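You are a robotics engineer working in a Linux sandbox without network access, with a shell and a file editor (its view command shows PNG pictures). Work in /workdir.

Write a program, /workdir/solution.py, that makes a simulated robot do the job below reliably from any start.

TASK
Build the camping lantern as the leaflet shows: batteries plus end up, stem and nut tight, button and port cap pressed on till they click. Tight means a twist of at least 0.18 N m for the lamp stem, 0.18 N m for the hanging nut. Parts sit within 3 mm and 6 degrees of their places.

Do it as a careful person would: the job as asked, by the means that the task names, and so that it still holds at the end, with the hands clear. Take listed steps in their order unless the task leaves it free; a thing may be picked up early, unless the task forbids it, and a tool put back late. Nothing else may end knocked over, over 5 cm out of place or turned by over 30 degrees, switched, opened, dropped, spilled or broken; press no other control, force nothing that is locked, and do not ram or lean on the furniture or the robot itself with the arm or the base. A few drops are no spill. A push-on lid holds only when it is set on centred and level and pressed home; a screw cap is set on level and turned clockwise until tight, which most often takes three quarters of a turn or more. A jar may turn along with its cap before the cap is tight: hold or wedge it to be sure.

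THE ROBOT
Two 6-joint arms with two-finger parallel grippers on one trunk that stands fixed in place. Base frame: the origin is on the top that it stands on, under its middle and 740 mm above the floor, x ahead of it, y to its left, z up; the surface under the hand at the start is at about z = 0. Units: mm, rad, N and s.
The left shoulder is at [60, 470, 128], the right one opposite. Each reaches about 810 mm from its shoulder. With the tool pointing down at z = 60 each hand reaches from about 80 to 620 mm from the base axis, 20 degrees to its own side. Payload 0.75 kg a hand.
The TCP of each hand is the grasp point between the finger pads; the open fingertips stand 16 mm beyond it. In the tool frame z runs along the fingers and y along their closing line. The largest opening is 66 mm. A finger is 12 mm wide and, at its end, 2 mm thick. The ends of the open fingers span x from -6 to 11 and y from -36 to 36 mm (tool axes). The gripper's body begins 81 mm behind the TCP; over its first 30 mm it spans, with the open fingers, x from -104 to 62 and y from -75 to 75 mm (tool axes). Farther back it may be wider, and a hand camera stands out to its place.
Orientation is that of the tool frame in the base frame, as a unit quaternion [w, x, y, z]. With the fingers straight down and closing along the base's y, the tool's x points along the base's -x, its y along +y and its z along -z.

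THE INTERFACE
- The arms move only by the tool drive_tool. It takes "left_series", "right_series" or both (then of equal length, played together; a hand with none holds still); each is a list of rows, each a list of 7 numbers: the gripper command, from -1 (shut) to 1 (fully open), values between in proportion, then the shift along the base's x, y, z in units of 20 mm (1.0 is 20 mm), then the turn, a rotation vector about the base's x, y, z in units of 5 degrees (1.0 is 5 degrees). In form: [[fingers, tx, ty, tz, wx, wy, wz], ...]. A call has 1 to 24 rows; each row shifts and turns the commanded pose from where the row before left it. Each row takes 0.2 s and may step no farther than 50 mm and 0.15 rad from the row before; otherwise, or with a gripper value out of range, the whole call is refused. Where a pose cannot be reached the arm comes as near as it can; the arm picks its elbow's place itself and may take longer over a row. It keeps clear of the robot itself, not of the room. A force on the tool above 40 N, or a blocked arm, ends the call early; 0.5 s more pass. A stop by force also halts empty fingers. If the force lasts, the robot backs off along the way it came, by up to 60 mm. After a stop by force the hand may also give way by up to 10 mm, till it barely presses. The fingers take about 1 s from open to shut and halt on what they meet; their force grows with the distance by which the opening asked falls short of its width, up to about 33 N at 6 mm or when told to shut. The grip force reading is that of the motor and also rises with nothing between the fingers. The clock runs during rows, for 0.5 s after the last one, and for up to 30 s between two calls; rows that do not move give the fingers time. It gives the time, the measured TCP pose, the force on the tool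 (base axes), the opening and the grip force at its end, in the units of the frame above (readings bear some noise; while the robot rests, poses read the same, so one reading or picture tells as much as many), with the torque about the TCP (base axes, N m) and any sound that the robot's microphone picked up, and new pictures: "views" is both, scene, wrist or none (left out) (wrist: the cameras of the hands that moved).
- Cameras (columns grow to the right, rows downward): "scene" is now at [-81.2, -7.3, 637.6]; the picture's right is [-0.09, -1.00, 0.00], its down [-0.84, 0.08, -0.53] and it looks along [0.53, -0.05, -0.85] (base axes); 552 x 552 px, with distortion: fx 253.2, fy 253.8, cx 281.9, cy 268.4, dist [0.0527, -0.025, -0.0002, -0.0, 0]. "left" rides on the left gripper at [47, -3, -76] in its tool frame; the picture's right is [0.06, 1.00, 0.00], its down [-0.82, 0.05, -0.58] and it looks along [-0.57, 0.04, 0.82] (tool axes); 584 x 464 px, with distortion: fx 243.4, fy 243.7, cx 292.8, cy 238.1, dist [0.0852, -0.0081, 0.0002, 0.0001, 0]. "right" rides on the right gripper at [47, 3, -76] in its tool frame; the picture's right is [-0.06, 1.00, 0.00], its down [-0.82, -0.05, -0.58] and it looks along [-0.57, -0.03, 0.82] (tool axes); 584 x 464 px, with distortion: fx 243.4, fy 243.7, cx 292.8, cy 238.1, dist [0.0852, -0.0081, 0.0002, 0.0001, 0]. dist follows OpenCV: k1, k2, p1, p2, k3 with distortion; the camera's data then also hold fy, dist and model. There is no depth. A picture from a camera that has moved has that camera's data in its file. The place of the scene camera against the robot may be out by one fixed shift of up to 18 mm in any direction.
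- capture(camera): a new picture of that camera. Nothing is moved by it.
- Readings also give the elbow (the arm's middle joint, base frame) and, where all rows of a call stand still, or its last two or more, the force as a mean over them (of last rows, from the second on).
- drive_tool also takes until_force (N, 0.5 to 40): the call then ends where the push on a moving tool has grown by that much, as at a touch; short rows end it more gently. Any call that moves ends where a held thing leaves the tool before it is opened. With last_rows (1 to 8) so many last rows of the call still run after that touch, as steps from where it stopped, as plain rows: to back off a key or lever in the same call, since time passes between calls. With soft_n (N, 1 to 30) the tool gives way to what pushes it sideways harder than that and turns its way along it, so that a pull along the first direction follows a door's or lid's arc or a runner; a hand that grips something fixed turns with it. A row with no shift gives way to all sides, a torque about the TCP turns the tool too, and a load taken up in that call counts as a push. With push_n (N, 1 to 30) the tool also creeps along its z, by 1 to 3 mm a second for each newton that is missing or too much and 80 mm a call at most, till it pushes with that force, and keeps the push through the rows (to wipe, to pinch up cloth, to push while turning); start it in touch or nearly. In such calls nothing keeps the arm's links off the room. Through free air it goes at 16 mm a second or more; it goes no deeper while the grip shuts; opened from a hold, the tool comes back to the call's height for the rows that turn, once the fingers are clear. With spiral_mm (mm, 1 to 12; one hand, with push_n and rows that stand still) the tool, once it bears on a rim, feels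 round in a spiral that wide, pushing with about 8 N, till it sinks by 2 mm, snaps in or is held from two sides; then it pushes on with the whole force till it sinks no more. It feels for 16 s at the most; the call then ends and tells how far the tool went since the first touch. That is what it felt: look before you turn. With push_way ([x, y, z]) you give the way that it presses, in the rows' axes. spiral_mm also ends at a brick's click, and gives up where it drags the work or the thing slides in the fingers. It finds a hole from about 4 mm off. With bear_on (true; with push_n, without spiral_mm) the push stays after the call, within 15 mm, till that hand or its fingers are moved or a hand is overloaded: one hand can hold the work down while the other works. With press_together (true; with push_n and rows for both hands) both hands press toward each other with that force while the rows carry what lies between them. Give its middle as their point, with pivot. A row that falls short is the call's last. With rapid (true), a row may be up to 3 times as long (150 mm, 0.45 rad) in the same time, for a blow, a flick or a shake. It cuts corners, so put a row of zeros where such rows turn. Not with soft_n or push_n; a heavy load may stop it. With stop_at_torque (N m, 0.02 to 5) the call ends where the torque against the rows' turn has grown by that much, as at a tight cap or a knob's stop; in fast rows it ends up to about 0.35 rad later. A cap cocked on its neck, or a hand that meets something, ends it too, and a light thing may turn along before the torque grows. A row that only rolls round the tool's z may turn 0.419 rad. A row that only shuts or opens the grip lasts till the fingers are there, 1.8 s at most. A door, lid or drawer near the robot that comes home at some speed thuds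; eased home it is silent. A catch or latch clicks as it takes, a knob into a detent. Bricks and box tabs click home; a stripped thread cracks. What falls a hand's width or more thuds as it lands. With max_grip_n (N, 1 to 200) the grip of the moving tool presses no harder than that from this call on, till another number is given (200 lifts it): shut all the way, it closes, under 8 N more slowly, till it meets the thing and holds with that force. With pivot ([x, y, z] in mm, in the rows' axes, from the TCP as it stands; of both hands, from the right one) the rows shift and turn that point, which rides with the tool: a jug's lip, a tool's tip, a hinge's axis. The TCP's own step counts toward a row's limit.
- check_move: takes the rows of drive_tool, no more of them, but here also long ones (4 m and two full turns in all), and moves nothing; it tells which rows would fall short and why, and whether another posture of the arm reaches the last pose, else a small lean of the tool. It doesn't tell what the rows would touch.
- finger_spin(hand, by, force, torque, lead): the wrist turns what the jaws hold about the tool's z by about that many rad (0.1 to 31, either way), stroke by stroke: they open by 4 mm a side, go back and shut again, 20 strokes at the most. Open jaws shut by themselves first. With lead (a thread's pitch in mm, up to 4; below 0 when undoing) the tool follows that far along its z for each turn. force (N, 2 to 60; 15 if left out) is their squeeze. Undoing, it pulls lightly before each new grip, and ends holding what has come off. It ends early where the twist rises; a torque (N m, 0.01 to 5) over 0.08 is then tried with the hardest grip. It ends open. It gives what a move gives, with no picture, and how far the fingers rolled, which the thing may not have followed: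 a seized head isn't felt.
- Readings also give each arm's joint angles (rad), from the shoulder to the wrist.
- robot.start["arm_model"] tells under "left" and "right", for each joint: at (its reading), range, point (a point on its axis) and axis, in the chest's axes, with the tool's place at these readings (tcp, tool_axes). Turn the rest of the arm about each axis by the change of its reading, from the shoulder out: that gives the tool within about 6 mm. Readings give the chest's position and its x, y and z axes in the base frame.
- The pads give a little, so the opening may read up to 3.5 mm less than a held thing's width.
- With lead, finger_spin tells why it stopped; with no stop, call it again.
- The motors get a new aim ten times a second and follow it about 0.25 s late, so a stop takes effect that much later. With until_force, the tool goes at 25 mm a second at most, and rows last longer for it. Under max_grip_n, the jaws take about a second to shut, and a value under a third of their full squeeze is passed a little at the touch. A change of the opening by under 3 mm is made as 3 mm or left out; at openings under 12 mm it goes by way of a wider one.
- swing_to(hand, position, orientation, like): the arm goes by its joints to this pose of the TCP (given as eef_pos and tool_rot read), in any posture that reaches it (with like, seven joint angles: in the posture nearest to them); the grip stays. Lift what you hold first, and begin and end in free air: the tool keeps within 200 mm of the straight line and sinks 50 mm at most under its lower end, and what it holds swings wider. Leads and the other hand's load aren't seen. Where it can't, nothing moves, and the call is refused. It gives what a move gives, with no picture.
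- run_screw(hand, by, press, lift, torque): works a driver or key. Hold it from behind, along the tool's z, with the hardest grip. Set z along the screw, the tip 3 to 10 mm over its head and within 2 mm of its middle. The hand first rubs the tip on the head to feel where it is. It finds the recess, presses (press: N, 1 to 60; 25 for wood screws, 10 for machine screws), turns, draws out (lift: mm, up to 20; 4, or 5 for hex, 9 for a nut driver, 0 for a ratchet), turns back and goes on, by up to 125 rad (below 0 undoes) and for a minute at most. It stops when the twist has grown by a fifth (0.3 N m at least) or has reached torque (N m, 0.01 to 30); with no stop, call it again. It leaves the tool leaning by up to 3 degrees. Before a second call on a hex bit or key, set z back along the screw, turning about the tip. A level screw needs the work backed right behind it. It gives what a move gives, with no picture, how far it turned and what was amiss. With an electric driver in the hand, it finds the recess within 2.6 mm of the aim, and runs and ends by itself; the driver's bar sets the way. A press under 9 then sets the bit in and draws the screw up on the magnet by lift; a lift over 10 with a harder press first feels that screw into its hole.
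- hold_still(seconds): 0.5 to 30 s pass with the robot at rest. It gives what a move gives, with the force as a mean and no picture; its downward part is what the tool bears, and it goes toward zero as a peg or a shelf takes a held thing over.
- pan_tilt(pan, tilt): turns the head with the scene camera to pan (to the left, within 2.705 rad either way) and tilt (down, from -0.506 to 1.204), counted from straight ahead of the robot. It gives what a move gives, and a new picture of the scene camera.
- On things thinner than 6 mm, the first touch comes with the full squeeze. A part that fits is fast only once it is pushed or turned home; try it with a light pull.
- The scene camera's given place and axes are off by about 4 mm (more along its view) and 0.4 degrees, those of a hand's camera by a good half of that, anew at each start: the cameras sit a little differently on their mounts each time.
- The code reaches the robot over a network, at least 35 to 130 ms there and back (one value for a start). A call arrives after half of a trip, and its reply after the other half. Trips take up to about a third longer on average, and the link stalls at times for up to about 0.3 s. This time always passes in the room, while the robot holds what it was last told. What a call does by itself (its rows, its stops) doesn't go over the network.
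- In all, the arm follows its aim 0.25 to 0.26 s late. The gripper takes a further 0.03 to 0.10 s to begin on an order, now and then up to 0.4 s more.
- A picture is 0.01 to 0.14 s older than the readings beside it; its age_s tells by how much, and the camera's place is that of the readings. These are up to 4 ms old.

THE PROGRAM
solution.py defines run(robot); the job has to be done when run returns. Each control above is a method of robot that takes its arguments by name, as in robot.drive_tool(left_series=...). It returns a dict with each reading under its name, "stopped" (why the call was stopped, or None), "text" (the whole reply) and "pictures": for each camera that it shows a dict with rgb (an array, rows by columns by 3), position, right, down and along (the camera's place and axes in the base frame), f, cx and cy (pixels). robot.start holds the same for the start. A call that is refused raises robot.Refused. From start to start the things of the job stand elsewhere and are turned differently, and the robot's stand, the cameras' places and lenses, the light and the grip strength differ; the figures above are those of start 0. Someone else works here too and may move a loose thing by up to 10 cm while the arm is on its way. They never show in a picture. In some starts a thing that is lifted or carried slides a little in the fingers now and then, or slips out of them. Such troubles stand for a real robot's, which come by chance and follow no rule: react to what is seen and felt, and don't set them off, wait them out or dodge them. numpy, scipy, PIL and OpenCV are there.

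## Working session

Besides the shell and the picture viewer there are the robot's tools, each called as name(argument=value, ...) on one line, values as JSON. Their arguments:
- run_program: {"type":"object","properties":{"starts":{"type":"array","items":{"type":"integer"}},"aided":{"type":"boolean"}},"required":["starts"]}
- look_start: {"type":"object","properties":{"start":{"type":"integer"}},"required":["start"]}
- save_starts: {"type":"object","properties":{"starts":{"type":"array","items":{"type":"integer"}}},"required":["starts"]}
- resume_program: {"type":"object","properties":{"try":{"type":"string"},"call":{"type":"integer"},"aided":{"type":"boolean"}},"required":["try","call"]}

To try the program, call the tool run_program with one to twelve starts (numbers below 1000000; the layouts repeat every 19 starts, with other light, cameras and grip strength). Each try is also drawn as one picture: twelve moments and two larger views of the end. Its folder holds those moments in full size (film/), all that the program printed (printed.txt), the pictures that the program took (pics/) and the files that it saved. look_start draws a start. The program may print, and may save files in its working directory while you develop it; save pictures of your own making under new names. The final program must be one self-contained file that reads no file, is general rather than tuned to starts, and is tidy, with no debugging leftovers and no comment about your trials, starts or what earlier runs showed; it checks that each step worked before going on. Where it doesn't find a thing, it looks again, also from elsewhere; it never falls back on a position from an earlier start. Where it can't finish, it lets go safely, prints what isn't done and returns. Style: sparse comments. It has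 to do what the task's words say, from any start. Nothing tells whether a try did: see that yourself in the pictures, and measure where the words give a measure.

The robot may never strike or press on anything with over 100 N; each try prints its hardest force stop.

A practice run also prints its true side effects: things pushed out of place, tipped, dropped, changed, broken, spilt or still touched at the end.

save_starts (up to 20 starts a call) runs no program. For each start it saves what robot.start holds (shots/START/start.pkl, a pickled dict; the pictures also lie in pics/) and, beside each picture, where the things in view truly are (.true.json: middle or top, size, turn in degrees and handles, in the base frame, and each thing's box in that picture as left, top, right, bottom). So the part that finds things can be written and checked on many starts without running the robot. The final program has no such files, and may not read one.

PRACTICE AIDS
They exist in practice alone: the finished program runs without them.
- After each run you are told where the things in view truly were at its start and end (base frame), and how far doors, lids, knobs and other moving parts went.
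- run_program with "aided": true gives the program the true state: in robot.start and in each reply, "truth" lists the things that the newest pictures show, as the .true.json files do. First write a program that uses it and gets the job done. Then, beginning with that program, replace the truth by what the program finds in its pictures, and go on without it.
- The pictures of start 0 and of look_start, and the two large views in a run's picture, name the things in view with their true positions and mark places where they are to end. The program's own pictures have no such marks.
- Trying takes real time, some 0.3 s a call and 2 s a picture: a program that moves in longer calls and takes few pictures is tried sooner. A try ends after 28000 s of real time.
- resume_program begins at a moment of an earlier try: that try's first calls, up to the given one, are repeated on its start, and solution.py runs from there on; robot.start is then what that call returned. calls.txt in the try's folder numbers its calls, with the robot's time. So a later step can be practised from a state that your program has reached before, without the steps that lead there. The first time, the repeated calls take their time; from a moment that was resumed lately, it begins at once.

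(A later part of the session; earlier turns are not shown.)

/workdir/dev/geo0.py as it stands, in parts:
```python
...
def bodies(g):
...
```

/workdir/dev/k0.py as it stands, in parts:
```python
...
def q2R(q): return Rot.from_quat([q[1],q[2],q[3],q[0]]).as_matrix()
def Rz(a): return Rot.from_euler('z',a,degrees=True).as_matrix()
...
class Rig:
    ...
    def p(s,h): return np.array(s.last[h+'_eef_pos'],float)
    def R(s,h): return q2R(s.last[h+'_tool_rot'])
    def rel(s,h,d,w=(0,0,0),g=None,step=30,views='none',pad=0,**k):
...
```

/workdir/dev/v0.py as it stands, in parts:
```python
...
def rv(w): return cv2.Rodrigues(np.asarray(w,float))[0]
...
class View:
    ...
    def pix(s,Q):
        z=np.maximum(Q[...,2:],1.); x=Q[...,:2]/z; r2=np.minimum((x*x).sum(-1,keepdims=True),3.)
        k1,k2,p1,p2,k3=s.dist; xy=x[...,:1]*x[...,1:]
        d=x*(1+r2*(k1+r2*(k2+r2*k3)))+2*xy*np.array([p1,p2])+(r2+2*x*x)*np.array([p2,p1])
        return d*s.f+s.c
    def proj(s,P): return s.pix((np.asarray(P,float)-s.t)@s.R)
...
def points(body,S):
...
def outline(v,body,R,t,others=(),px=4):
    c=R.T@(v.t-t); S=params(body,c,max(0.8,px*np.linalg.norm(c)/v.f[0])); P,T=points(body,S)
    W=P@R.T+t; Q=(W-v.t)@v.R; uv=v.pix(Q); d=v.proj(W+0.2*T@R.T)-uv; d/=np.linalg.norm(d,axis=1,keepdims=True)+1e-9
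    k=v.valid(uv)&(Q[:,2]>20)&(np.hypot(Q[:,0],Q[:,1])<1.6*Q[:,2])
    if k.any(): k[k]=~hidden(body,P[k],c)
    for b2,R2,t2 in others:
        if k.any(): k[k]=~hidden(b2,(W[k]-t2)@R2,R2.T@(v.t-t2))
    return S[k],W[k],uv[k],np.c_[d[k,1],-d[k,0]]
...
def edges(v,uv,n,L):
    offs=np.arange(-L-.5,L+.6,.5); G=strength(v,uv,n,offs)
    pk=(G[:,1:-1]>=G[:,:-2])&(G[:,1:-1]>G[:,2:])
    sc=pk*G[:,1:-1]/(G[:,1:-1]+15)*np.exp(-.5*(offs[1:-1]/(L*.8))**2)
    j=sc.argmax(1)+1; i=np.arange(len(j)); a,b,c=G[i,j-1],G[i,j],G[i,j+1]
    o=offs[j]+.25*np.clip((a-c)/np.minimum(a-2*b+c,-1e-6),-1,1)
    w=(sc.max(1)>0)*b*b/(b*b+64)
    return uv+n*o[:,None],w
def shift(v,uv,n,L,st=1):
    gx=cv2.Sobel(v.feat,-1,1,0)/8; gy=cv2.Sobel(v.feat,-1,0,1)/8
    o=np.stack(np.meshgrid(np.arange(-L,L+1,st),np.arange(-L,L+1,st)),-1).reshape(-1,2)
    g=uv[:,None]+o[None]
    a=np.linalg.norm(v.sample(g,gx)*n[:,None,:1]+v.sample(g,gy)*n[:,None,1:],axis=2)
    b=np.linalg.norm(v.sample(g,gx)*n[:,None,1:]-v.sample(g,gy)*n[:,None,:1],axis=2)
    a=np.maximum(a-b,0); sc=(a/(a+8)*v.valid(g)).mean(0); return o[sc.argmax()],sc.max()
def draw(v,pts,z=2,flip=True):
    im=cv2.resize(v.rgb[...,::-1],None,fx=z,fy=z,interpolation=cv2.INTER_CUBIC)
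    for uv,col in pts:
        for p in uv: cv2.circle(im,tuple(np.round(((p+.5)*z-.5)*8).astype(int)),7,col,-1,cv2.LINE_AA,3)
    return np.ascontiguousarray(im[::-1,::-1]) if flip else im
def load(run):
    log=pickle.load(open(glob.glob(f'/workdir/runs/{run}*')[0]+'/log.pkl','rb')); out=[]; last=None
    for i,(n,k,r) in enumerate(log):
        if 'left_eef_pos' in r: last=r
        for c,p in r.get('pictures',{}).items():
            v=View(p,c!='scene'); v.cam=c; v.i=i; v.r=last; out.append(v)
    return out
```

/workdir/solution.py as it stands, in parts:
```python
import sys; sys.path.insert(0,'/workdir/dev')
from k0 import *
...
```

View /workdir/v/z.png

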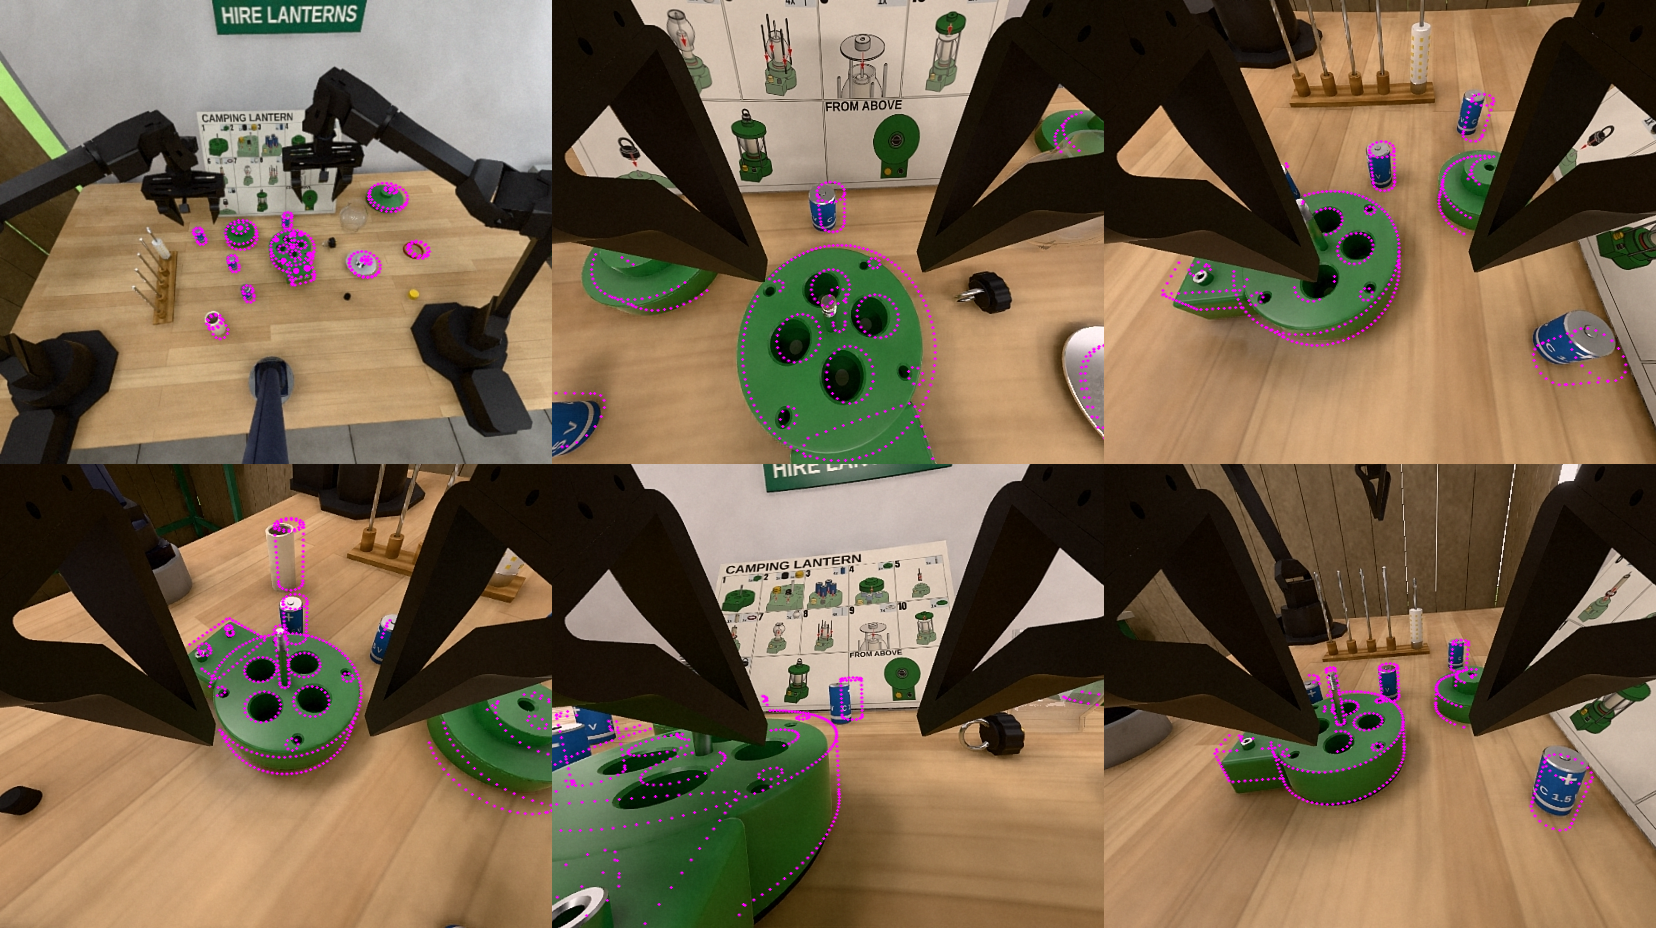

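```bash
cd /workdir; cat > /tmp/ba.py <<'E'
import sys; sys.path.insert(0,'/workdir/dev')
from v0 import *; from geo0 import *
np.set_printoptions(suppress=True,linewidth=200,precision=2)
V=load('004'); V=[v for v in V if v.cam!='scene']
g=dict(G)
T=[('base',345,-82,-79),('base',278,-26,-82),('cover',446,74,0),('hood',575,-440,0),('battery',230,55,0),('battery',482,-76,0),('battery',442,200,0),('battery',331,96,0),('seal',345,-464,0),('tube',142,130,0),('disc',309,-289,0)]
for k,(n,x,y,a) in enumerate(T):
    if n=='base': x,y,_=np.array([x,y,0])+Rz(a)@[0,20,0]
    g[f'x{k}'],g[f'y{k}'],g[f'a{k}']=x,y,a
g0=dict(g)
def objs(v,g):
    return [(k,T[k][0],Rz(g[f'a{k}']),np.array([g[f'x{k}'],g[f'y{k}'],0])) for k in range(len(T)) if k!=(1 if v.i<=2 else 0)]
def outl(v,g):
    B=bodies(g); O=objs(v,g); out=[]
    for k,n,R,t in O:
        if ((t-v.t)@v.R)[2]<-30: continue
        S,W,uv,nn=outline(v,B[n],R,t,[(B[n2],R2,t2) for k2,n2,R2,t2 in O if k2!=k])
        if len(S)>5: out.append((k,S,W,uv,nn))
    return out
def Jcam(v,W,n):
    Q=(W-v.t)@v.R; u=v.pix(Q); J=[]
    for d in np.eye(3): J.append(((v.pix(Q-0.01*d@v.R)-u)*n).sum(1)/0.01)
    for d in np.eye(3): J.append(((v.pix(Q-1e-4*np.cross(d,W-v.t)@v.R)-u)*n).sum(1)/1e-4)
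    return u,np.array(J).T
def fitcam(v,g,Ls):
    for L in Ls:
        o=outl(v,g)
        if not o: return
        W,uv,n=[np.vstack([e[j] for e in o]) for j in(2,3,4)]
        m,w=edges(v,uv,n,L)
        for it in range(4):
            u,J=Jcam(v,W,n); r=((m-u)*n).sum(1); ww=w/(1+(r/(L*.25))**2)
            pr=np.r_[[1/3**2]*3,[1/0.03**2]*3]*L; e=np.r_[v.t0-v.t,Rot.from_matrix(v.R0@v.R.T).as_rotvec()]
            d=np.linalg.solve(J.T@(J*ww[:,None])+np.diag(pr),J.T@(ww*r)+pr*e); v.t=v.t+d[:3]; v.R=rv(d[3:])@v.R
for v in V:
    o=outl(v,g)
    if not o: continue
    uv,n=[np.vstack([e[j] for e in o]) for j in(3,4)]
    s,sc=shift(v,uv,n,20,2); v.R=v.R@rv([s[1]/v.f[0]*.8,-s[0]/v.f[0]*.8,0])
    fitcam(v,g,[12,10,8,6,5,4])
keys=[k for k in g if not(k[0]=='a' and k not in('a0','a1')) and k not in('yr','yz','kr','kz')]
for L in [8,6,6,5,4,4,3,3,2.5,2.5,2]:
    N=len(keys)+6*len(V); H=np.zeros((N,N)); b=np.zeros(N); tot=[]
    Bs=[]
    for k in keys:
        g2=dict(g); g2[k]+=0.01; Bs.append((g2,bodies(g2)))
    B=bodies(g)
    for vi,v in enumerate(V):
        sl=np.arange(6)+len(keys)+6*vi
        for k,S,W,uv,n in outl(v,g):
            m,w=edges(v,uv,n,L); u,Jc=Jcam(v,W,n); r=((m-u)*n).sum(1); ww=w/(1+(r/(L*.3))**2); tot.append(r)
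            cols=[];idx=[]
            for j,(g2,B2) in enumerate(Bs):
                nm=T[k][0]
                if B2[nm]==B[nm] and keys[j] not in(f'x{k}',f'y{k}',f'a{k}'): continue
                W2=points(B2[nm],S)[0]@Rz(g2[f'a{k}']).T+[g2[f'x{k}'],g2[f'y{k}'],0]
                cols.append(((v.proj(W2)-u)*n).sum(1)/0.01); idx.append(j)
            J=np.c_[np.array(cols).T,Jc]; I=np.r_[idx,sl]
            H[np.ix_(I,I)]+=J.T@(J*ww[:,None]); b[I]+=J.T@(ww*r)
        pr=np.r_[[1/5**2]*3,[1/0.04**2]*3]*2; H[sl,sl]+=pr; b[sl]+=pr*np.r_[v.t0-v.t,Rot.from_matrix(v.R0@v.R.T).as_rotvec()]
    for j,k in enumerate(keys):
        p=60 if k[0] in 'xya' and k[1:].isdigit() else .1
        H[j,j]+=p; b[j]+=p*(g0[k]-g[k])
    d=np.linalg.solve(H,b)
    for j,k in enumerate(keys): g[k]+=d[j]*1.3
    for vi,v in enumerate(V):
        e=d[len(keys)+6*vi:][:6]*1.3; v.t=v.t+e[:3]; v.R=rv(e[3:])@v.R
    print(L,np.median(np.abs(np.concatenate(tot))))
print({k:round(float(x),1) for k,x in g.items()})
C=np.linalg.inv(H); res=[]
for vi,v in enumerate(V):
    sd=np.sqrt(np.diag(C))[len(keys)+6*vi:][:6]
    h=v.cam; dR=v.R@v.R0.T; p=np.array(v.r[h+'_eef_pos']); dp=v.t+dR@(p-v.t0)-p
    q=np.array(v.r[h+'_joint angles'])
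    w=np.degrees(Rot.from_matrix(dR).as_rotvec())
    print(v.i,h[0],'dtcp',dp.round(1),'dw',w,'tool',q2R(v.r[h+'_tool_rot']).T@w,'sd',round(sd[:3].max(),1),round(np.degrees(sd[3:].max()),2),q[[0,1,3,4,5,6]])
    res.append((v.i,h,v.R,v.t,v.R0,v.t0,sd,{k:x for k,x in v.r.items() if k!='pictures'}))
pickle.dump((g,res),open('/workdir/dev/ba004.pkl','wb'))
ims=[draw(v,[(e[3],(255,0,255)) for e in outl(v,g)],1)[:464,:552] for v in V if v.i in(2,4,13,16,71,22,59,46,78)]
while len(ims)%3: ims.append(ims[0])
cv2.imwrite('/workdir/v/z.png',np.vstack([np.hstack(ims[i:i+3]) for i in range(0,len(ims),3)]))
E
time python3 /tmp/ba.py
```

```text
8 0.7147430851356787
6 0.528357374141616
6 0.46584994146446357
5 0.44850256496756624
4 0.4241701918418118
4 0.40429591461917264
3 0.3906786477610687
3 0.37891694342960813
2.5 0.37194887859562725
2.5 0.3638669308719257
2 0.35545813640443924
{'bH': 40.3, 'bR': 63.5, 'wr': 13.4, 'wR': 28.9, 'hr': 3.3, 'hR': 54.2, 'cw': 36.9, 'cH': 39.6, 'cL': 102.9, 'p1x': -18.4, 'p1y': -84.7, 'p1r': 2.4, 'p1z': 49.1, 'p2x': 18.8, 'p2y': -84.5, 'p2r': 3.6, 'p2z': 47.9, 'postr': 3.7, 'bz0': 0.4, 'cR': 47.6, 'cz': 27.3, 'cbr': 24.7, 'chr': 5.2, 'hz1': 13.9, 'hz2': 25.8, 'hbr': 21.9, 'hhr': 4.7, 'br': 12.9, 'bz': 47.3, 'sri': 25.2, 'sro': 29.8, 'tr': 17.7, 'tri': 13.7, 'rz': 5.2, 'rbr': 14.0, 'rhr': 1.4, 'yr': 11.0, 'yz': 18.0, 'kr': 8.0, 'kz': 16.0, 'x0': 364.5, 'y0': -78.0, 'a0': -78.9, 'x1': 297.7, 'y1': -23.3, 'a1': -81.8, 'x2': 446.0, 'y2': 74.2, 'a2': 0.0, 'x3': 575.0, 'y3': -440.0, 'a3': 0.0, 'x4': 230.0, 'y4': 55.0, 'a4': 0.0, 'x5': 482.1, 'y5': -75.9, 'a5': 0.0, 'x6': 442.2, 'y6': 200.0, 'a6': 0.0, 'x7': 330.9, 'y7': 96.0, 'a7': 0.0, 'x8': 344.8, 'y8': -464.0, 'a8': 0.0, 'x9': 142.0, 'y9': 130.0, 'a9': 0.0, 'x10': 309.3, 'y10': -289.3, 'a10': 0.0}
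0 r dtcp [-0.5 -1.7  4.8] dw [-1.07  1.01 -2.38] tool [1.04 1.05 2.38] sd 1.1 0.19 [0.91 0.32 1.02 0.   1.82 0.9 ]
0 l dtcp [ 2.5 -1.9  0.7] dw [ 0.57 -2.43  0.92] tool [-0.58 -2.42 -0.96] sd 1.0 0.2 [0.89 0.21 1.32 0.   1.63 0.89]
2 r dtcp [ 1.8 -5.   6.2] dw [-0.47  1.49 -1.72] tool [0.47 1.49 1.72] sd 0.5 0.13 [0.9  0.51 1.11 0.   1.51 0.9 ]
3 r dtcp [-1.5 -3.2  5.1] dw [-1.26  0.8  -2.85] tool [0.19 1.44 2.87] sd 0.4 0.11 [0.9  0.55 1.08 0.01 1.52 0.04]
4 r dtcp [-0.7 -5.   4.9] dw [-1.05  1.04 -2.58] tool [-1.2   0.82  2.6 ] sd 0.5 0.11 [ 0.92  0.55  1.07  0.01  1.53 -0.83]
5 r dtcp [ 1.6 -5.5  4.9] dw [-1.03  1.13 -3.18] tool [-1.47 -0.28  3.19] sd 0.4 0.12 [ 0.92  0.54  1.12  0.01  1.52 -1.52]
6 r dtcp [ 0.2 -1.2  3.8] dw [-1.    0.6  -1.85] tool [ 1.15 -0.06  1.86] sd 0.4 0.1 [0.9  0.54 1.06 0.   1.61 1.58]
7 r dtcp [ 1.5 -1.7  4.4] dw [-0.94  0.79 -2.37] tool [ 0.99 -0.77  2.36] sd 0.3 0.08 [ 0.9   0.51  1.16 -0.01  1.49  2.3 ]
8 r dtcp [ 1.1 -3.3  2.2] dw [ 0.16  0.69 -3.89] tool [1.35 0.66 3.65] sd 0.3 0.09 [ 1.18  0.26  1.58 -0.39  1.17  1.3 ]
9 r dtcp [-1.7 -4.3  1.6] dw [-0.45  1.57 -2.85] tool [0.33 1.29 3.  ] sd 0.4 0.1 [0.92 0.04 1.88 0.01 0.8  0.03]
10 r dtcp [-1.2 -5.8  2.9] dw [-0.19  2.08 -1.83] tool [-1.07 -0.21  2.56] sd 0.6 0.1 [ 0.64  0.22  1.65  0.46  1.13 -1.27]
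11 r dtcp [ 2.1 -5.9  3.6] dw [-1.09  1.99 -1.54] tool [-1.24 -0.82  2.3 ] sd 0.4 0.09 [ 0.62  0.58  1.08  0.43  1.59 -1.84]
12 r dtcp [ 0.3 -1.8  3.2] dw [-0.3  -0.39 -2.42] tool [ 1.03 -0.4   2.21] sd 0.2 0.07 [ 1.19  0.65  0.96 -0.41  1.69  1.84]
13 r dtcp [ 2.9 -2.1  3.2] dw [ 0.87  0.   -3.79] tool [ 2.   -0.12  3.33] sd 0.2 0.08 [ 1.36  0.24  2.01 -1.    0.87  1.87]
14 r dtcp [ 3.5 -2.6  3.2] dw [ 0.9  -0.18 -3.25] tool [ 1.71 -0.34  2.9 ] sd 0.2 0.07 [ 1.38  0.24  2.05 -1.06  0.86  1.93]
15 r dtcp [-0.2 -2.7  2.7] dw [-0.47  0.22 -2.66] tool [0.46 0.27 2.65] sd 0.2 0.09 [ 1.    0.37  1.51 -0.    1.26  0.84]
16 r dtcp [-0.8 -4.   5. ] dw [-1.19  0.86 -2.75] tool [-0.17  1.43  2.77] sd 0.2 0.08 [ 1.    0.4   1.47  0.01  1.28 -0.04]
19 r dtcp [-1.7  0.5  5.2] dw [-1.61  1.05 -2.37] tool [1.66 1.02 2.34] sd 0.4 0.11 [ 0.6  -0.01  2.14 -0.01  0.98  0.61]
22 r dtcp [-1.1 -0.5  2.1] dw [ 0.26 -2.28 -2.77] tool [ 1.02 -2.06  2.76] sd 0.3 0.13 [ 1.19  0.01  2.45 -0.95  0.93  2.24]
25 r dtcp [-0.5  1.5  7.5] dw [ 0.23  1.62 -2.45] tool [-0.21  1.61  2.46] sd 0.5 0.16 [0.02 0.01 2.2  0.01 0.93 0.02]
28 r dtcp [-1.2 -1.   0.8] dw [ 1.11  1.45 -2.34] tool [0.45 1.44 2.56] sd 0.4 0.19 [ 0.03 -0.31  2.8  -0.3   0.04  0.32]
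31 r dtcp [-4.1 -2.5  6.7] dw [-0.7   1.52 -1.54] tool [-0.14  1.66  1.55] sd 2.4 0.89 [ 0.43  0.3   1.38  0.    1.46 -0.1 ]
34 r dtcp [-0.3  3.4 -1.6] dw [0.78 0.47 1.04] tool [-1.38 -0.   -0.05] sd 1.0 0.21 [ 0.34 -0.21  2.51  1.3   0.14 -1.44]
37 r dtcp [-2.8 -2.3  3.8] dw [ 1.84  0.86 -0.4 ] tool [-0.52 -1.67  1.12] sd 0.6 0.14 [-0.09  0.2   2.    0.92  1.08 -2.02]
40 r dtcp [-1.2  1.6  7.3] dw [-0.09  1.44  0.32] tool [ 0.09  1.43 -0.33] sd 1.7 1.48 [ 0.07  0.56  1.12 -0.01  1.48  0.06]
43 r dtcp [ 3.9 -5.4  4.3] dw [ 0.97 -1.12 -1.76] tool [ 0.6  -1.12  1.92] sd 2.8 1.01 [ 0.1   0.1   2.27 -2.    0.08  2.07]
46 r dtcp [-0.8 -0.9  5.3] dw [-0.96  1.13 -2.05] tool [0.53 1.39 2.05] sd 0.6 0.16 [ 0.35 -0.37  2.59  0.01  0.92 -0.01]
49 r dtcp [-0.8 -1.9 -1.4] dw [ 0.94  1.47 -1.74] tool [-0.29  1.06  2.21] sd 0.9 0.12 [ 0.35 -1.02  2.94 -0.    0.69  0.01]
52 r dtcp [-2.4 -3.2  4.9] dw [-0.53  0.74 -2.71] tool [-0.06  0.91  2.71] sd 0.4 0.13 [ 0.96 -0.02  2.23 -0.    0.93  0.26]
55 r dtcp [ 0.9 -5.8  0.5] dw [ 1.35 -0.38 -4.55] tool [ 2.02 -1.19  4.14] sd 0.6 0.18 [ 1.23 -0.33  2.78 -1.16  0.33  1.59]
58 r dtcp [-1.4 -3.1  5.3] dw [-0.51  1.24 -2.43] tool [-0.8   1.05  2.44] sd 0.9 0.17 [ 0.71  0.35  1.6   0.01  1.2  -0.34]
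61 r dtcp [-3.4 -0.9 -2.3] dw [-0.97  0.95 -1.16] tool [1.16 1.09 0.81] sd 0.9 0.31 [ 0.84  0.1   2.02 -0.32  0.74  0.87]
64 r dtcp [ 2.8 -5.3  5.9] dw [-0.25  2.35 -1.3 ] tool [-1.58 -0.96  1.97] sd 0.5 0.1 [ 0.49  0.32  1.72  0.38  1.14 -1.78]
69 l dtcp [ 1.3 -3.7  1.1] dw [ 0.39 -2.86  0.71] tool [-2.14 -1.94 -0.69] sd 0.5 0.16 [0.8  0.78 0.74 0.   1.61 0.1 ]
72 l dtcp [-6.5 -9.1  6.8] dw [-0.69 -1.11 -1.14] tool [ 0.62 -1.29  0.98] sd 0.2 0.08 [ 0.84  0.25  1.98 -0.45  0.22  0.56]
75 l dtcp [ 1.9 -4.3  1.5] dw [ 0.21 -2.73  0.12] tool [-1.91 -1.96 -0.11] sd 0.2 0.07 [ 0.94  0.46  1.41 -0.    1.26  0.24]
78 l dtcp [-2.1 -3.5  4.1] dw [ 0.68 -2.53 -0.99] tool [-1.25 -0.65  2.42] sd 0.2 0.06 [ 0.89  0.11  2.24  0.96  0.13 -1.09]
81 l dtcp [ 2.4 -7.   2.5] dw [-1.13 -2.47  0.11] tool [-1.94 -1.9  -0.1 ] sd 0.4 0.07 [1.33 0.03 1.86 0.   1.24 0.11]
84 l dtcp [ 1.2  4.7 -3.4] dw [ 1.93 -1.48  1.9 ] tool [-2.81  1.27  0.15] sd 1.0 0.14 [ 1.46 -0.3   2.72 -1.94  0.18  2.12]
87 l dtcp [ 4.1 -0.   2.2] dw [ 1.45 -2.75  0.7 ] tool [-2.64 -1.65 -0.7 ] sd 1.8 0.31 [ 0.52 -0.01  1.61  0.    1.54 -0.01]
90 l dtcp [-3.1 -0.  -5. ] dw [ 2.99 -0.35  0.12] tool [-0.32  3.    0.15] sd 0.7 0.11 [-0.07  0.04  2.17  0.87  1.18 -2.1 ]
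93 l dtcp [-1.9  0.5 -4.9] dw [ 3.17  0.65 -0.03] tool [ 0.53  3.16 -0.44] sd 0.9 0.16 [-0.25 -0.34  2.52  0.79  1.3  -2.19]
96 l dtcp [ 5.  -3.4  1.8] dw [ 0.65 -3.11  0.9 ] tool [-3.17  0.1  -0.91] sd 0.8 0.1 [ 0.73 -0.3   1.81 -0.01  1.63 -0.67]
real	0m18.797s
user	0m18.913s
sys	0m0.268s
```

View /workdir/v/z.png

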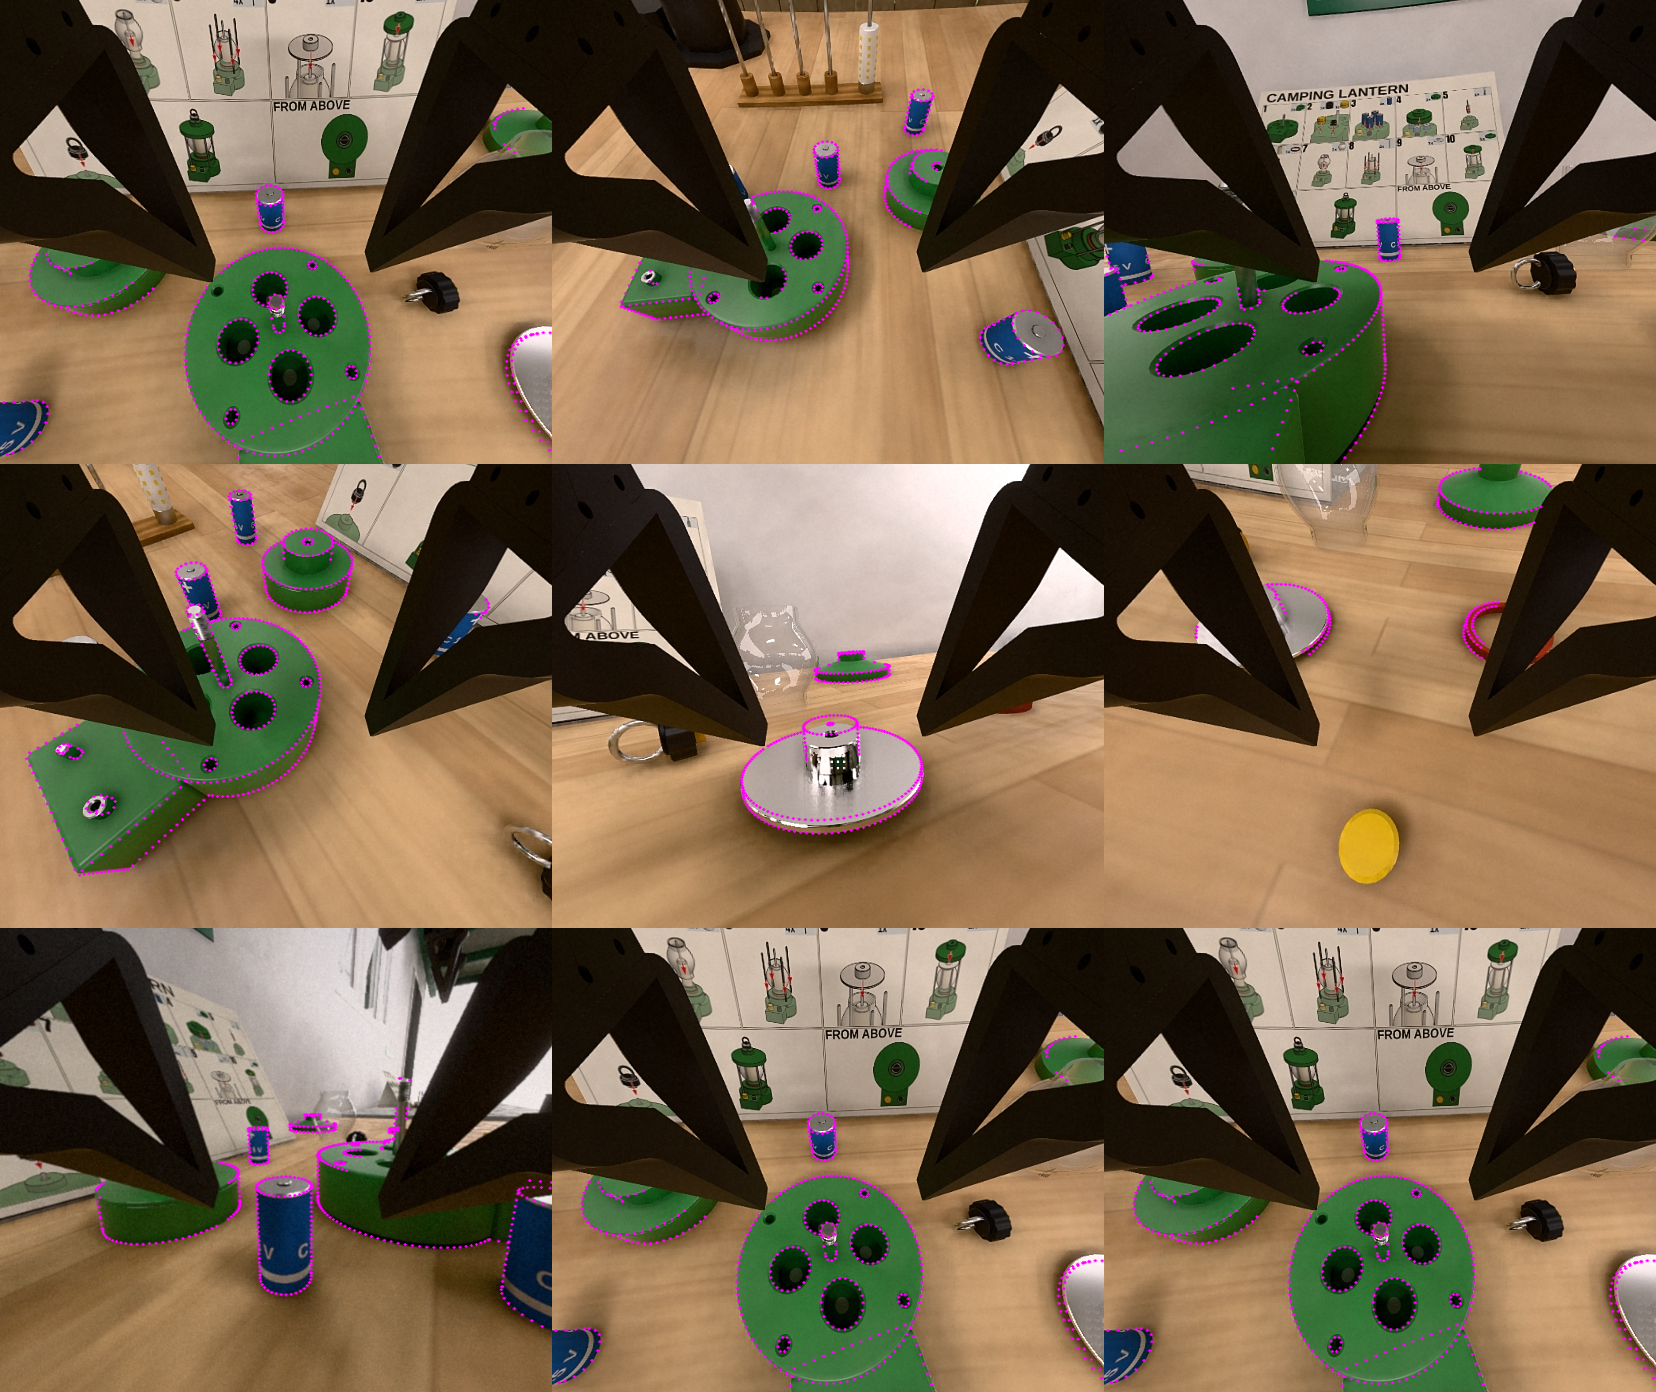

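```bash
cd /workdir; cat > /tmp/km.py <<'E'
import sys; sys.path.insert(0,'/workdir/dev')
from v0 import *
np.set_printoptions(suppress=True,linewidth=220,precision=2)
g,res=pickle.load(open('/workdir/dev/ba004.pkl','rb'))
log=pickle.load(open('/workdir/runs/004_start0/log.pkl','rb'))
am=log[0][2]['arm_model']
def chain(h,q):
    m=am[h]; R=np.eye(3); t=np.zeros(3); ax=[];pt=[]
    for j in (0,1,3,4,5,6):
        a=R@np.array(m['axis'][j]); p=R@np.array(m['point'][j])+t
        ax.append(a); pt.append(p+[0,0,128]); D=rv(a*(q[j]-m['at'][j])); R=D@R; t=D@(t-p)+p
    return np.array(ax),np.array(pt),R@np.array(m['tcp'])+t+[0,0,128],R@np.array(m['tool_axes']).T
for H in('right','left'):
  rows=[]
  for i,h,R,t,R0,t0,sd,r in res:
    if h!=H or np.degrees(sd[3:].max())>0.3: continue
    q=np.array(r[h+'_joint angles']); ax,pt,p,Rt=chain(h,q)
    w=Rot.from_matrix(R@R0.T).as_rotvec(); pr=np.array(r[h+'_eef_pos']); dp=t+R@R0.T@(pr-t0)-pr
    J=np.vstack([np.cross(ax,p-pt).T,ax.T])
    dq=np.linalg.solve(J,np.r_[dp,w]); qp=np.array(log[max(i-1,0)][2][h+'_joint angles'])
    print(i,h[0],'q',q[[0,1,3,4,5,6]],'dq',np.degrees(dq),'dir',np.sign(np.round(q-qp,2))[[0,1,3,4,5,6]].astype(int),'fk-read',(p-pr).round(1))
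E
python3 /tmp/km.py
```

```text
0 r q [0.91 0.32 1.02 0.   1.82 0.9 ] dq [-0.17  1.13 -2.64  0.19  2.98  2.25] dir [0 0 0 0 0 0] fk-read [-0.5 -0.2 -0.3]
2 r q [0.9  0.51 1.11 0.   1.51 0.9 ] dq [-0.87  0.33 -1.73  0.87  2.7   0.81] dir [-1  1  1  0 -1 -1] fk-read [ 0.3 -0.2  0.3]
3 r q [0.9  0.55 1.08 0.01 1.52 0.04] dq [-0.04  0.31 -1.5  -0.14  2.63  2.86] dir [ 1  1 -1  1  1 -1] fk-read [-0.1  0.2  0.3]
4 r q [ 0.92  0.55  1.07  0.01  1.53 -0.83] dq [-0.36  0.09 -1.08  0.21  2.44  2.24] dir [ 1  0 -1  0  1 -1] fk-read [ 0.4 -0.2 -0. ]
5 r q [ 0.92  0.54  1.12  0.01  1.52 -1.52] dq [-0.67  0.28 -1.39  0.35  2.57  2.52] dir [ 0 -1  1  0 -1 -1] fk-read [-0.2 -0.4 -0.9]
6 r q [0.9  0.54 1.06 0.   1.61 1.58] dq [-0.08  0.77 -1.98 -0.05  2.36  1.78] dir [-1  0 -1 -1  1  1] fk-read [-0.1 -0.4 -0.7]
7 r q [ 0.9   0.51  1.16 -0.01  1.49  2.3 ] dq [-0.3   0.79 -2.15  0.08  2.6   2.05] dir [ 0 -1  1 -1 -1  1] fk-read [-0.  -0.3  0.1]
8 r q [ 1.18  0.26  1.58 -0.39  1.17  1.3 ] dq [-0.33  0.31 -1.06  0.48  2.05  2.9 ] dir [ 1 -1  1 -1 -1 -1] fk-read [-0.7 -0.1 -0.3]
9 r q [0.92 0.04 1.88 0.01 0.8  0.03] dq [-0.05 -0.27 -0.36 -0.37  1.93  3.22] dir [-1 -1  1  1 -1 -1] fk-read [-0.1  0.1  0.1]
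10 r q [ 0.64  0.22  1.65  0.46  1.13 -1.27] dq [-0.86 -0.38  0.04  0.6   1.63  1.66] dir [-1  1 -1  1  1 -1] fk-read [-0.2  0.   0.3]
11 r q [ 0.62  0.58  1.08  0.43  1.59 -1.84] dq [-0.83  0.7  -1.66  0.37  2.64  1.96] dir [-1  1 -1 -1  1 -1] fk-read [0.1 0.2 0.3]
12 r q [ 1.19  0.65  0.96 -0.41  1.69  1.84] dq [-0.09  0.58 -1.51 -0.16  1.91  1.74] dir [ 1  1 -1 -1  1  1] fk-read [ 0.5 -0.6  0.3]
13 r q [ 1.36  0.24  2.01 -1.    0.87  1.87] dq [-0.07  0.39 -1.31  1.25  2.4   1.88] dir [ 1 -1  1 -1 -1  1] fk-read [-0.1  0.2  0.4]
14 r q [ 1.38  0.24  2.05 -1.06  0.86  1.93] dq [-0.16  0.19 -0.9   0.87  1.96  1.75] dir [ 1  0  1 -1 -1  1] fk-read [-0.3  0.   0.1]
15 r q [ 1.    0.37  1.51 -0.    1.26  0.84] dq [-0.12 -0.26 -0.15 -0.1   0.93  2.56] dir [-1  1 -1  1  1 -1] fk-read [0.1 0.1 0.5]
16 r q [ 1.    0.4   1.47  0.01  1.28 -0.04] dq [-0.23 -0.05 -0.91  0.1   2.4   2.52] dir [ 0  1 -1  1  1 -1] fk-read [-0.1 -0.1  0.5]
19 r q [ 0.6  -0.01  2.14 -0.01  0.98  0.61] dq [ 0.75  0.29 -1.55 -0.95  3.05  3.62] dir [-1  1  1  1 -1 -1] fk-read [0.3 0.1 0.4]
22 r q [ 1.19  0.01  2.45 -0.95  0.93  2.24] dq [ 1.44  0.87 -0.37 -0.82  2.52  4.68] dir [ 0  1  1 -1 -1  1] fk-read [-0.3 -0.6 -0.5]
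25 r q [0.02 0.01 2.2  0.01 0.93 0.02] dq [ 0.11 -0.08 -1.69  0.29  3.37  2.41] dir [ 1  1  1 -1 -1 -1] fk-read [-0.5 -0.1 -0.2]
28 r q [ 0.03 -0.31  2.8  -0.3   0.04  0.32] dq [ 0.17 -0.43 -0.81  7.9   2.72 -5.2 ] dir [-1  1  1 -1 -1  1] fk-read [-0.6  0.1 -1. ]
34 r q [ 0.34 -0.21  2.51  1.3   0.14 -1.44] dq [-0.38  0.59 -0.18  4.25  1.53 -4.57] dir [-1  1  1  1 -1 -1] fk-read [ 0.3 -0.2  0.2]
37 r q [-0.09  0.2   2.    0.92  1.08 -2.02] dq [-1.07 -0.13  0.26  1.15  1.8  -0.28] dir [ 1  1  1  1 -1 -1] fk-read [-0.2  0.3  0.1]
46 r q [ 0.35 -0.37  2.59  0.01  0.92 -0.01] dq [ 0.39 -0.05 -1.23 -0.68  2.67  2.85] dir [ 1  1  1  0 -1  0] fk-read [-0.5 -0.2  0. ]
49 r q [ 0.35 -1.02  2.94 -0.    0.69  0.01] dq [-2.58  0.74 -0.24  2.52  0.56 -1.95] dir [-1  1  1  0 -1  0] fk-read [-0.3 -0.1 -0.2]
52 r q [ 0.96 -0.02  2.23 -0.    0.93  0.26] dq [-0.16 -0.79 -0.22  0.37  1.87  2.32] dir [ 1  1  1  0 -1  0] fk-read [ 0.2 -0.2  0.2]
55 r q [ 1.23 -0.33  2.78 -1.16  0.33  1.59] dq [ 1.88 -0.49  0.94 -4.75  2.96 10.29] dir [ 1  1  1 -1 -1  1] fk-read [-0.  -0.5 -0.1]
58 r q [ 0.71  0.35  1.6   0.01  1.2  -0.34] dq [-0.38 -0.13 -0.88  0.44  2.28  1.9 ] dir [ 0  1  1 -1 -1 -1] fk-read [-0.7  0.3 -0.3]
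64 r q [ 0.49  0.32  1.72  0.38  1.14 -1.78] dq [-1.22  0.54 -1.86  0.36  3.38  1.12] dir [ 1  1  1  1 -1 -1] fk-read [-0.4  0.1  0.2]
0 l q [0.89 0.21 1.32 0.   1.63 0.89] dq [ 0.97 -0.13  0.04 -2.23 -0.99  1.79] dir [0 0 0 0 0 0] fk-read [-0.2 -0.7 -0.2]
69 l q [0.8  0.78 0.74 0.   1.61 0.1 ] dq [ 1.01 -0.86  1.38 -2.33 -2.23  1.6 ] dir [-1 -1  1  0 -1 -1] fk-read [-0.2  0.1 -0.2]
72 l q [ 0.84  0.25  1.98 -0.45  0.22  0.56] dq [ 1.45 -0.62  0.05 -3.38 -0.4   3.35] dir [ 0  1  1 -1 -1  1] fk-read [-0.6  0.1 -0.6]
75 l q [ 0.94  0.46  1.41 -0.    1.26  0.24] dq [ 1.1  -0.19  0.01 -2.44 -1.27  1.96] dir [ 0  1  1  0 -1  0] fk-read [-0.3  0.3 -0.2]
78 l q [ 0.89  0.11  2.24  0.96  0.13 -1.09] dq [ 1.47 -0.54  0.09 -6.43 -2.01  5.11] dir [ 0  1  1  1 -1 -1] fk-read [-0.4 -0.1 -0. ]
81 l q [1.33 0.03 1.86 0.   1.24 0.11] dq [ 1.1   0.12 -0.66 -2.26 -1.15  1.93] dir [ 0  1  1  1 -1  0] fk-read [-0.1 -0.2  0.1]
84 l q [ 1.46 -0.3   2.72 -1.94  0.18  2.12] dq [  2.45   0.2   -0.13  18.99   3.26 -17.12] dir [ 0  1  1 -1 -1  1] fk-read [-0.1 -0.3  0. ]
90 l q [-0.07  0.04  2.17  0.87  1.18 -2.1 ] dq [ 1.3  -1.07  0.81 -2.2  -2.42  1.77] dir [ 0  1  1  1 -1 -1] fk-read [-0.2  0.2  0.2]
93 l q [-0.25 -0.34  2.52  0.79  1.3  -2.19] dq [ 1.99 -0.86  0.02 -2.32 -1.97  3.04] dir [-1  1  1  1 -1 -1] fk-read [-0.1  0.3 -0.2]
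96 l q [ 0.73 -0.3   1.81 -0.01  1.63 -0.67] dq [ 1.73 -0.09 -0.26 -2.55 -1.52  2.48] dir [ 0  1  1  0 -1  1] fk-read [-0.2  0.1  0.1]
```

```bash
cd /workdir; cat > /tmp/km2.py <<'E'
exec(open('/tmp/km.py').read().split("for H in")[0])
def skew(a): return np.array([[0,-a[2],a[1]],[a[2],0,-a[0]],[-a[1],a[0],0]])
for H in('right','left'):
 for use in (['off','cam'],['off','cam','grav'],['off','cam','grav','dir'],['off','cam','grav','sg'],['off','cam','grav','ft'],['off','cam','grav','dir','sg']):
  A=[];Y=[];Wt=[];ids=[]
  for i,h,R,t,R0,t0,sd,r in res:
    if h!=H or np.degrees(sd[3:].max())>0.3 or i in(22,34,49,55,72,84,28): continue
    q=np.array(r[h+'_joint angles']); ax,pt,p,Rt=chain(h,q)
    y=np.r_[t-t0,Rot.from_matrix(R@R0.T).as_rotvec()]
    J=np.vstack([np.cross(ax,t0-pt).T,ax.T])
    ms=[(1,0.8,(pt[1]+pt[2])/2),(2,0.7,(pt[2]+pt[4])/2),(5,0.9,pt[4]+Rt[:,2]*70-Rt[:,0]*0)]
    tau=np.array([sum(m*9.81e-3*np.cross(c-pt[j],[0,0,-1])@ax[j] for k,m,c in ms if k>=j) for j in range(6)])
    d=np.zeros(6)
    for k in range(1,i+1):
        if 'left_eef_pos' not in log[k][2]: continue
        dq=(np.array(log[k][2][h+'_joint angles'])-log[k-1][2][h+'_joint angles'])[[0,1,3,4,5,6]]; d=np.clip(d+dq/0.005,-1,1)
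    tf=(np.cross(ax,p-pt)@r[h+'_ft_force'])/1000+ax@r[h+'_torque']
    F={'off':(J,0.04),'cam':(np.block([[Rt*300,np.zeros((3,3))],[np.zeros((3,3)),Rt]]),0.006),'grav':(J*tau,0.01),'dir':(J*d,0.005),'sg':(J*np.tanh(tau/.05),0.005),'ft':(J*tf,0.01)}
    A.append(np.hstack([F[u][0] for u in use])); Y.append(y); Wt.append(1/np.hypot(sd,[.5,.5,.5,.002,.002,.002])); ids.append(i)
  pr=np.concatenate([[1/F[u][1]]*6 for u in use])
  A=np.vstack(A);Y=np.concatenate(Y);Wt=np.concatenate(Wt)
  x=np.linalg.lstsq(np.vstack([A*Wt[:,None],np.diag(pr)]),np.r_[Y*Wt,pr*0],rcond=None)[0]
  e=(Y-A@x).reshape(-1,6); e[:,3:]*=57.3
  print(H,use,'rms',np.sqrt((e**2).mean(0)))
  for k,u in enumerate(use): print('   ',u,np.degrees(x[6*k:6*k+6]))
E
python3 /tmp/km2.py
```

```text
right ['off', 'cam'] rms [1.41 1.3  1.17 0.36 0.36 0.42]
    off [-0.45  0.44 -1.06  0.26  1.94  1.99]
    cam [ 0.33  0.22 -0.5  -0.02 -0.09  0.02]
right ['off', 'cam', 'grav'] rms [1.39 1.3  1.17 0.37 0.35 0.41]
    off [-0.45  0.55 -1.15  0.27  1.97  1.99]
    cam [ 0.3   0.23 -0.49 -0.03 -0.17  0.02]
    grav [-0.   -0.02  0.03  0.69  0.33 -0.01]
right ['off', 'cam', 'grav', 'dir'] rms [1.38 1.31 1.02 0.35 0.37 0.35]
    off [-0.45  0.69 -0.8   0.25  1.93  1.95]
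    cam [ 0.28  0.24 -0.5  -0.09 -0.22  0.01]
    grav [-0.   -0.04 -0.05  0.63  0.6  -0.01]
    dir [-0.04 -0.06 -0.18 -0.17 -0.22 -0.18]
right ['off', 'cam', 'grav', 'sg'] rms [1.39 1.29 1.18 0.37 0.35 0.41]
    off [-0.45  0.53 -1.08  0.28  1.99  1.98]
    cam [ 0.29  0.23 -0.48 -0.03 -0.2   0.02]
    grav [-0.   -0.02  0.01  0.12  0.15 -0.01]
    sg [ 0.    0.01 -0.02  0.19  0.06 -0.04]
right ['off', 'cam', 'grav', 'ft'] rms [1.36 1.3  1.07 0.36 0.35 0.38]
    off [-0.43  0.69 -1.21  0.2   1.91  2.01]
    cam [ 0.29  0.23 -0.54 -0.05 -0.13  0.02]
    grav [ 0.   -0.04  0.06  0.14  0.27 -0.01]
    ft [-0.09  0.04  0.01 -0.43 -0.02  1.34]
right ['off', 'cam', 'grav', 'dir', 'sg'] rms [1.37 1.31 1.02 0.36 0.37 0.34]
    off [-0.45  0.67 -0.73  0.25  1.94  1.95]
    cam [ 0.27  0.24 -0.49 -0.09 -0.24  0.01]
    grav [-0.   -0.04 -0.07  0.37  0.35 -0.01]
    dir [-0.04 -0.06 -0.18 -0.16 -0.21 -0.18]
    sg [-0.    0.01 -0.01  0.1   0.07 -0.05]
left ['off', 'cam'] rms [0.96 1.51 0.97 0.17 0.33 0.28]
    off [ 1.03 -0.39  0.23 -2.37 -1.68  1.63]
    cam [-0.26 -0.13  0.01 -0.2   0.2  -0.01]
left ['off', 'cam', 'grav'] rms [0.9  1.61 0.63 0.18 0.34 0.27]
    off [ 1.07 -0.62 -0.22 -2.43 -1.73  1.68]
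    cam [-0.27 -0.11 -0.05 -0.13  0.19 -0.02]
    grav [ 0.    0.04  0.16 -0.2   0.02 -0.  ]
left ['off', 'cam', 'grav', 'dir'] rms [0.8  1.58 0.61 0.1  0.29 0.24]
    off [ 1.08 -0.58  0.23 -2.38 -1.49  1.76]
    cam [-0.24 -0.12 -0.06 -0.09  0.26 -0.02]
    grav [ 0.    0.03  0.07 -0.7  -0.08 -0.  ]
    dir [-0.02 -0.02 -0.17 -0.11  0.32  0.22]
left ['off', 'cam', 'grav', 'sg'] rms [0.86 1.52 0.69 0.15 0.27 0.2 ]
    off [ 1.07 -0.59 -0.1  -2.16 -1.57  1.71]
    cam [-0.33 -0.03 -0.01 -0.35  0.05 -0.03]
    grav [-0.    0.03  0.12 -1.13  0.13 -0.  ]
    sg [-0.   -0.01 -0.    0.88  0.04 -0.01]
left ['off', 'cam', 'grav', 'ft'] rms [0.93 1.57 0.6  0.13 0.3  0.25]
    off [ 1.1  -0.57 -0.13 -2.39 -1.9   1.68]
    cam [-0.22 -0.1  -0.16 -0.14  0.24 -0.02]
    grav [-0.    0.02  0.21 -0.   -0.41 -0.  ]
    ft [-0.37 -0.04  0.17  0.57 -0.18  0.51]
left ['off', 'cam', 'grav', 'dir', 'sg'] rms [0.81 1.52 0.66 0.11 0.25 0.2 ]
    off [ 1.07 -0.53  0.2  -2.21 -1.46  1.74]
    cam [-0.31 -0.05 -0.04 -0.29  0.11 -0.03]
    grav [ 0.    0.03  0.06 -1.14  0.06 -0.  ]
    dir [-0.02 -0.02 -0.12  0.01  0.2   0.16]
    sg [ 0.   -0.01  0.    0.71  0.04 -0.01]
```

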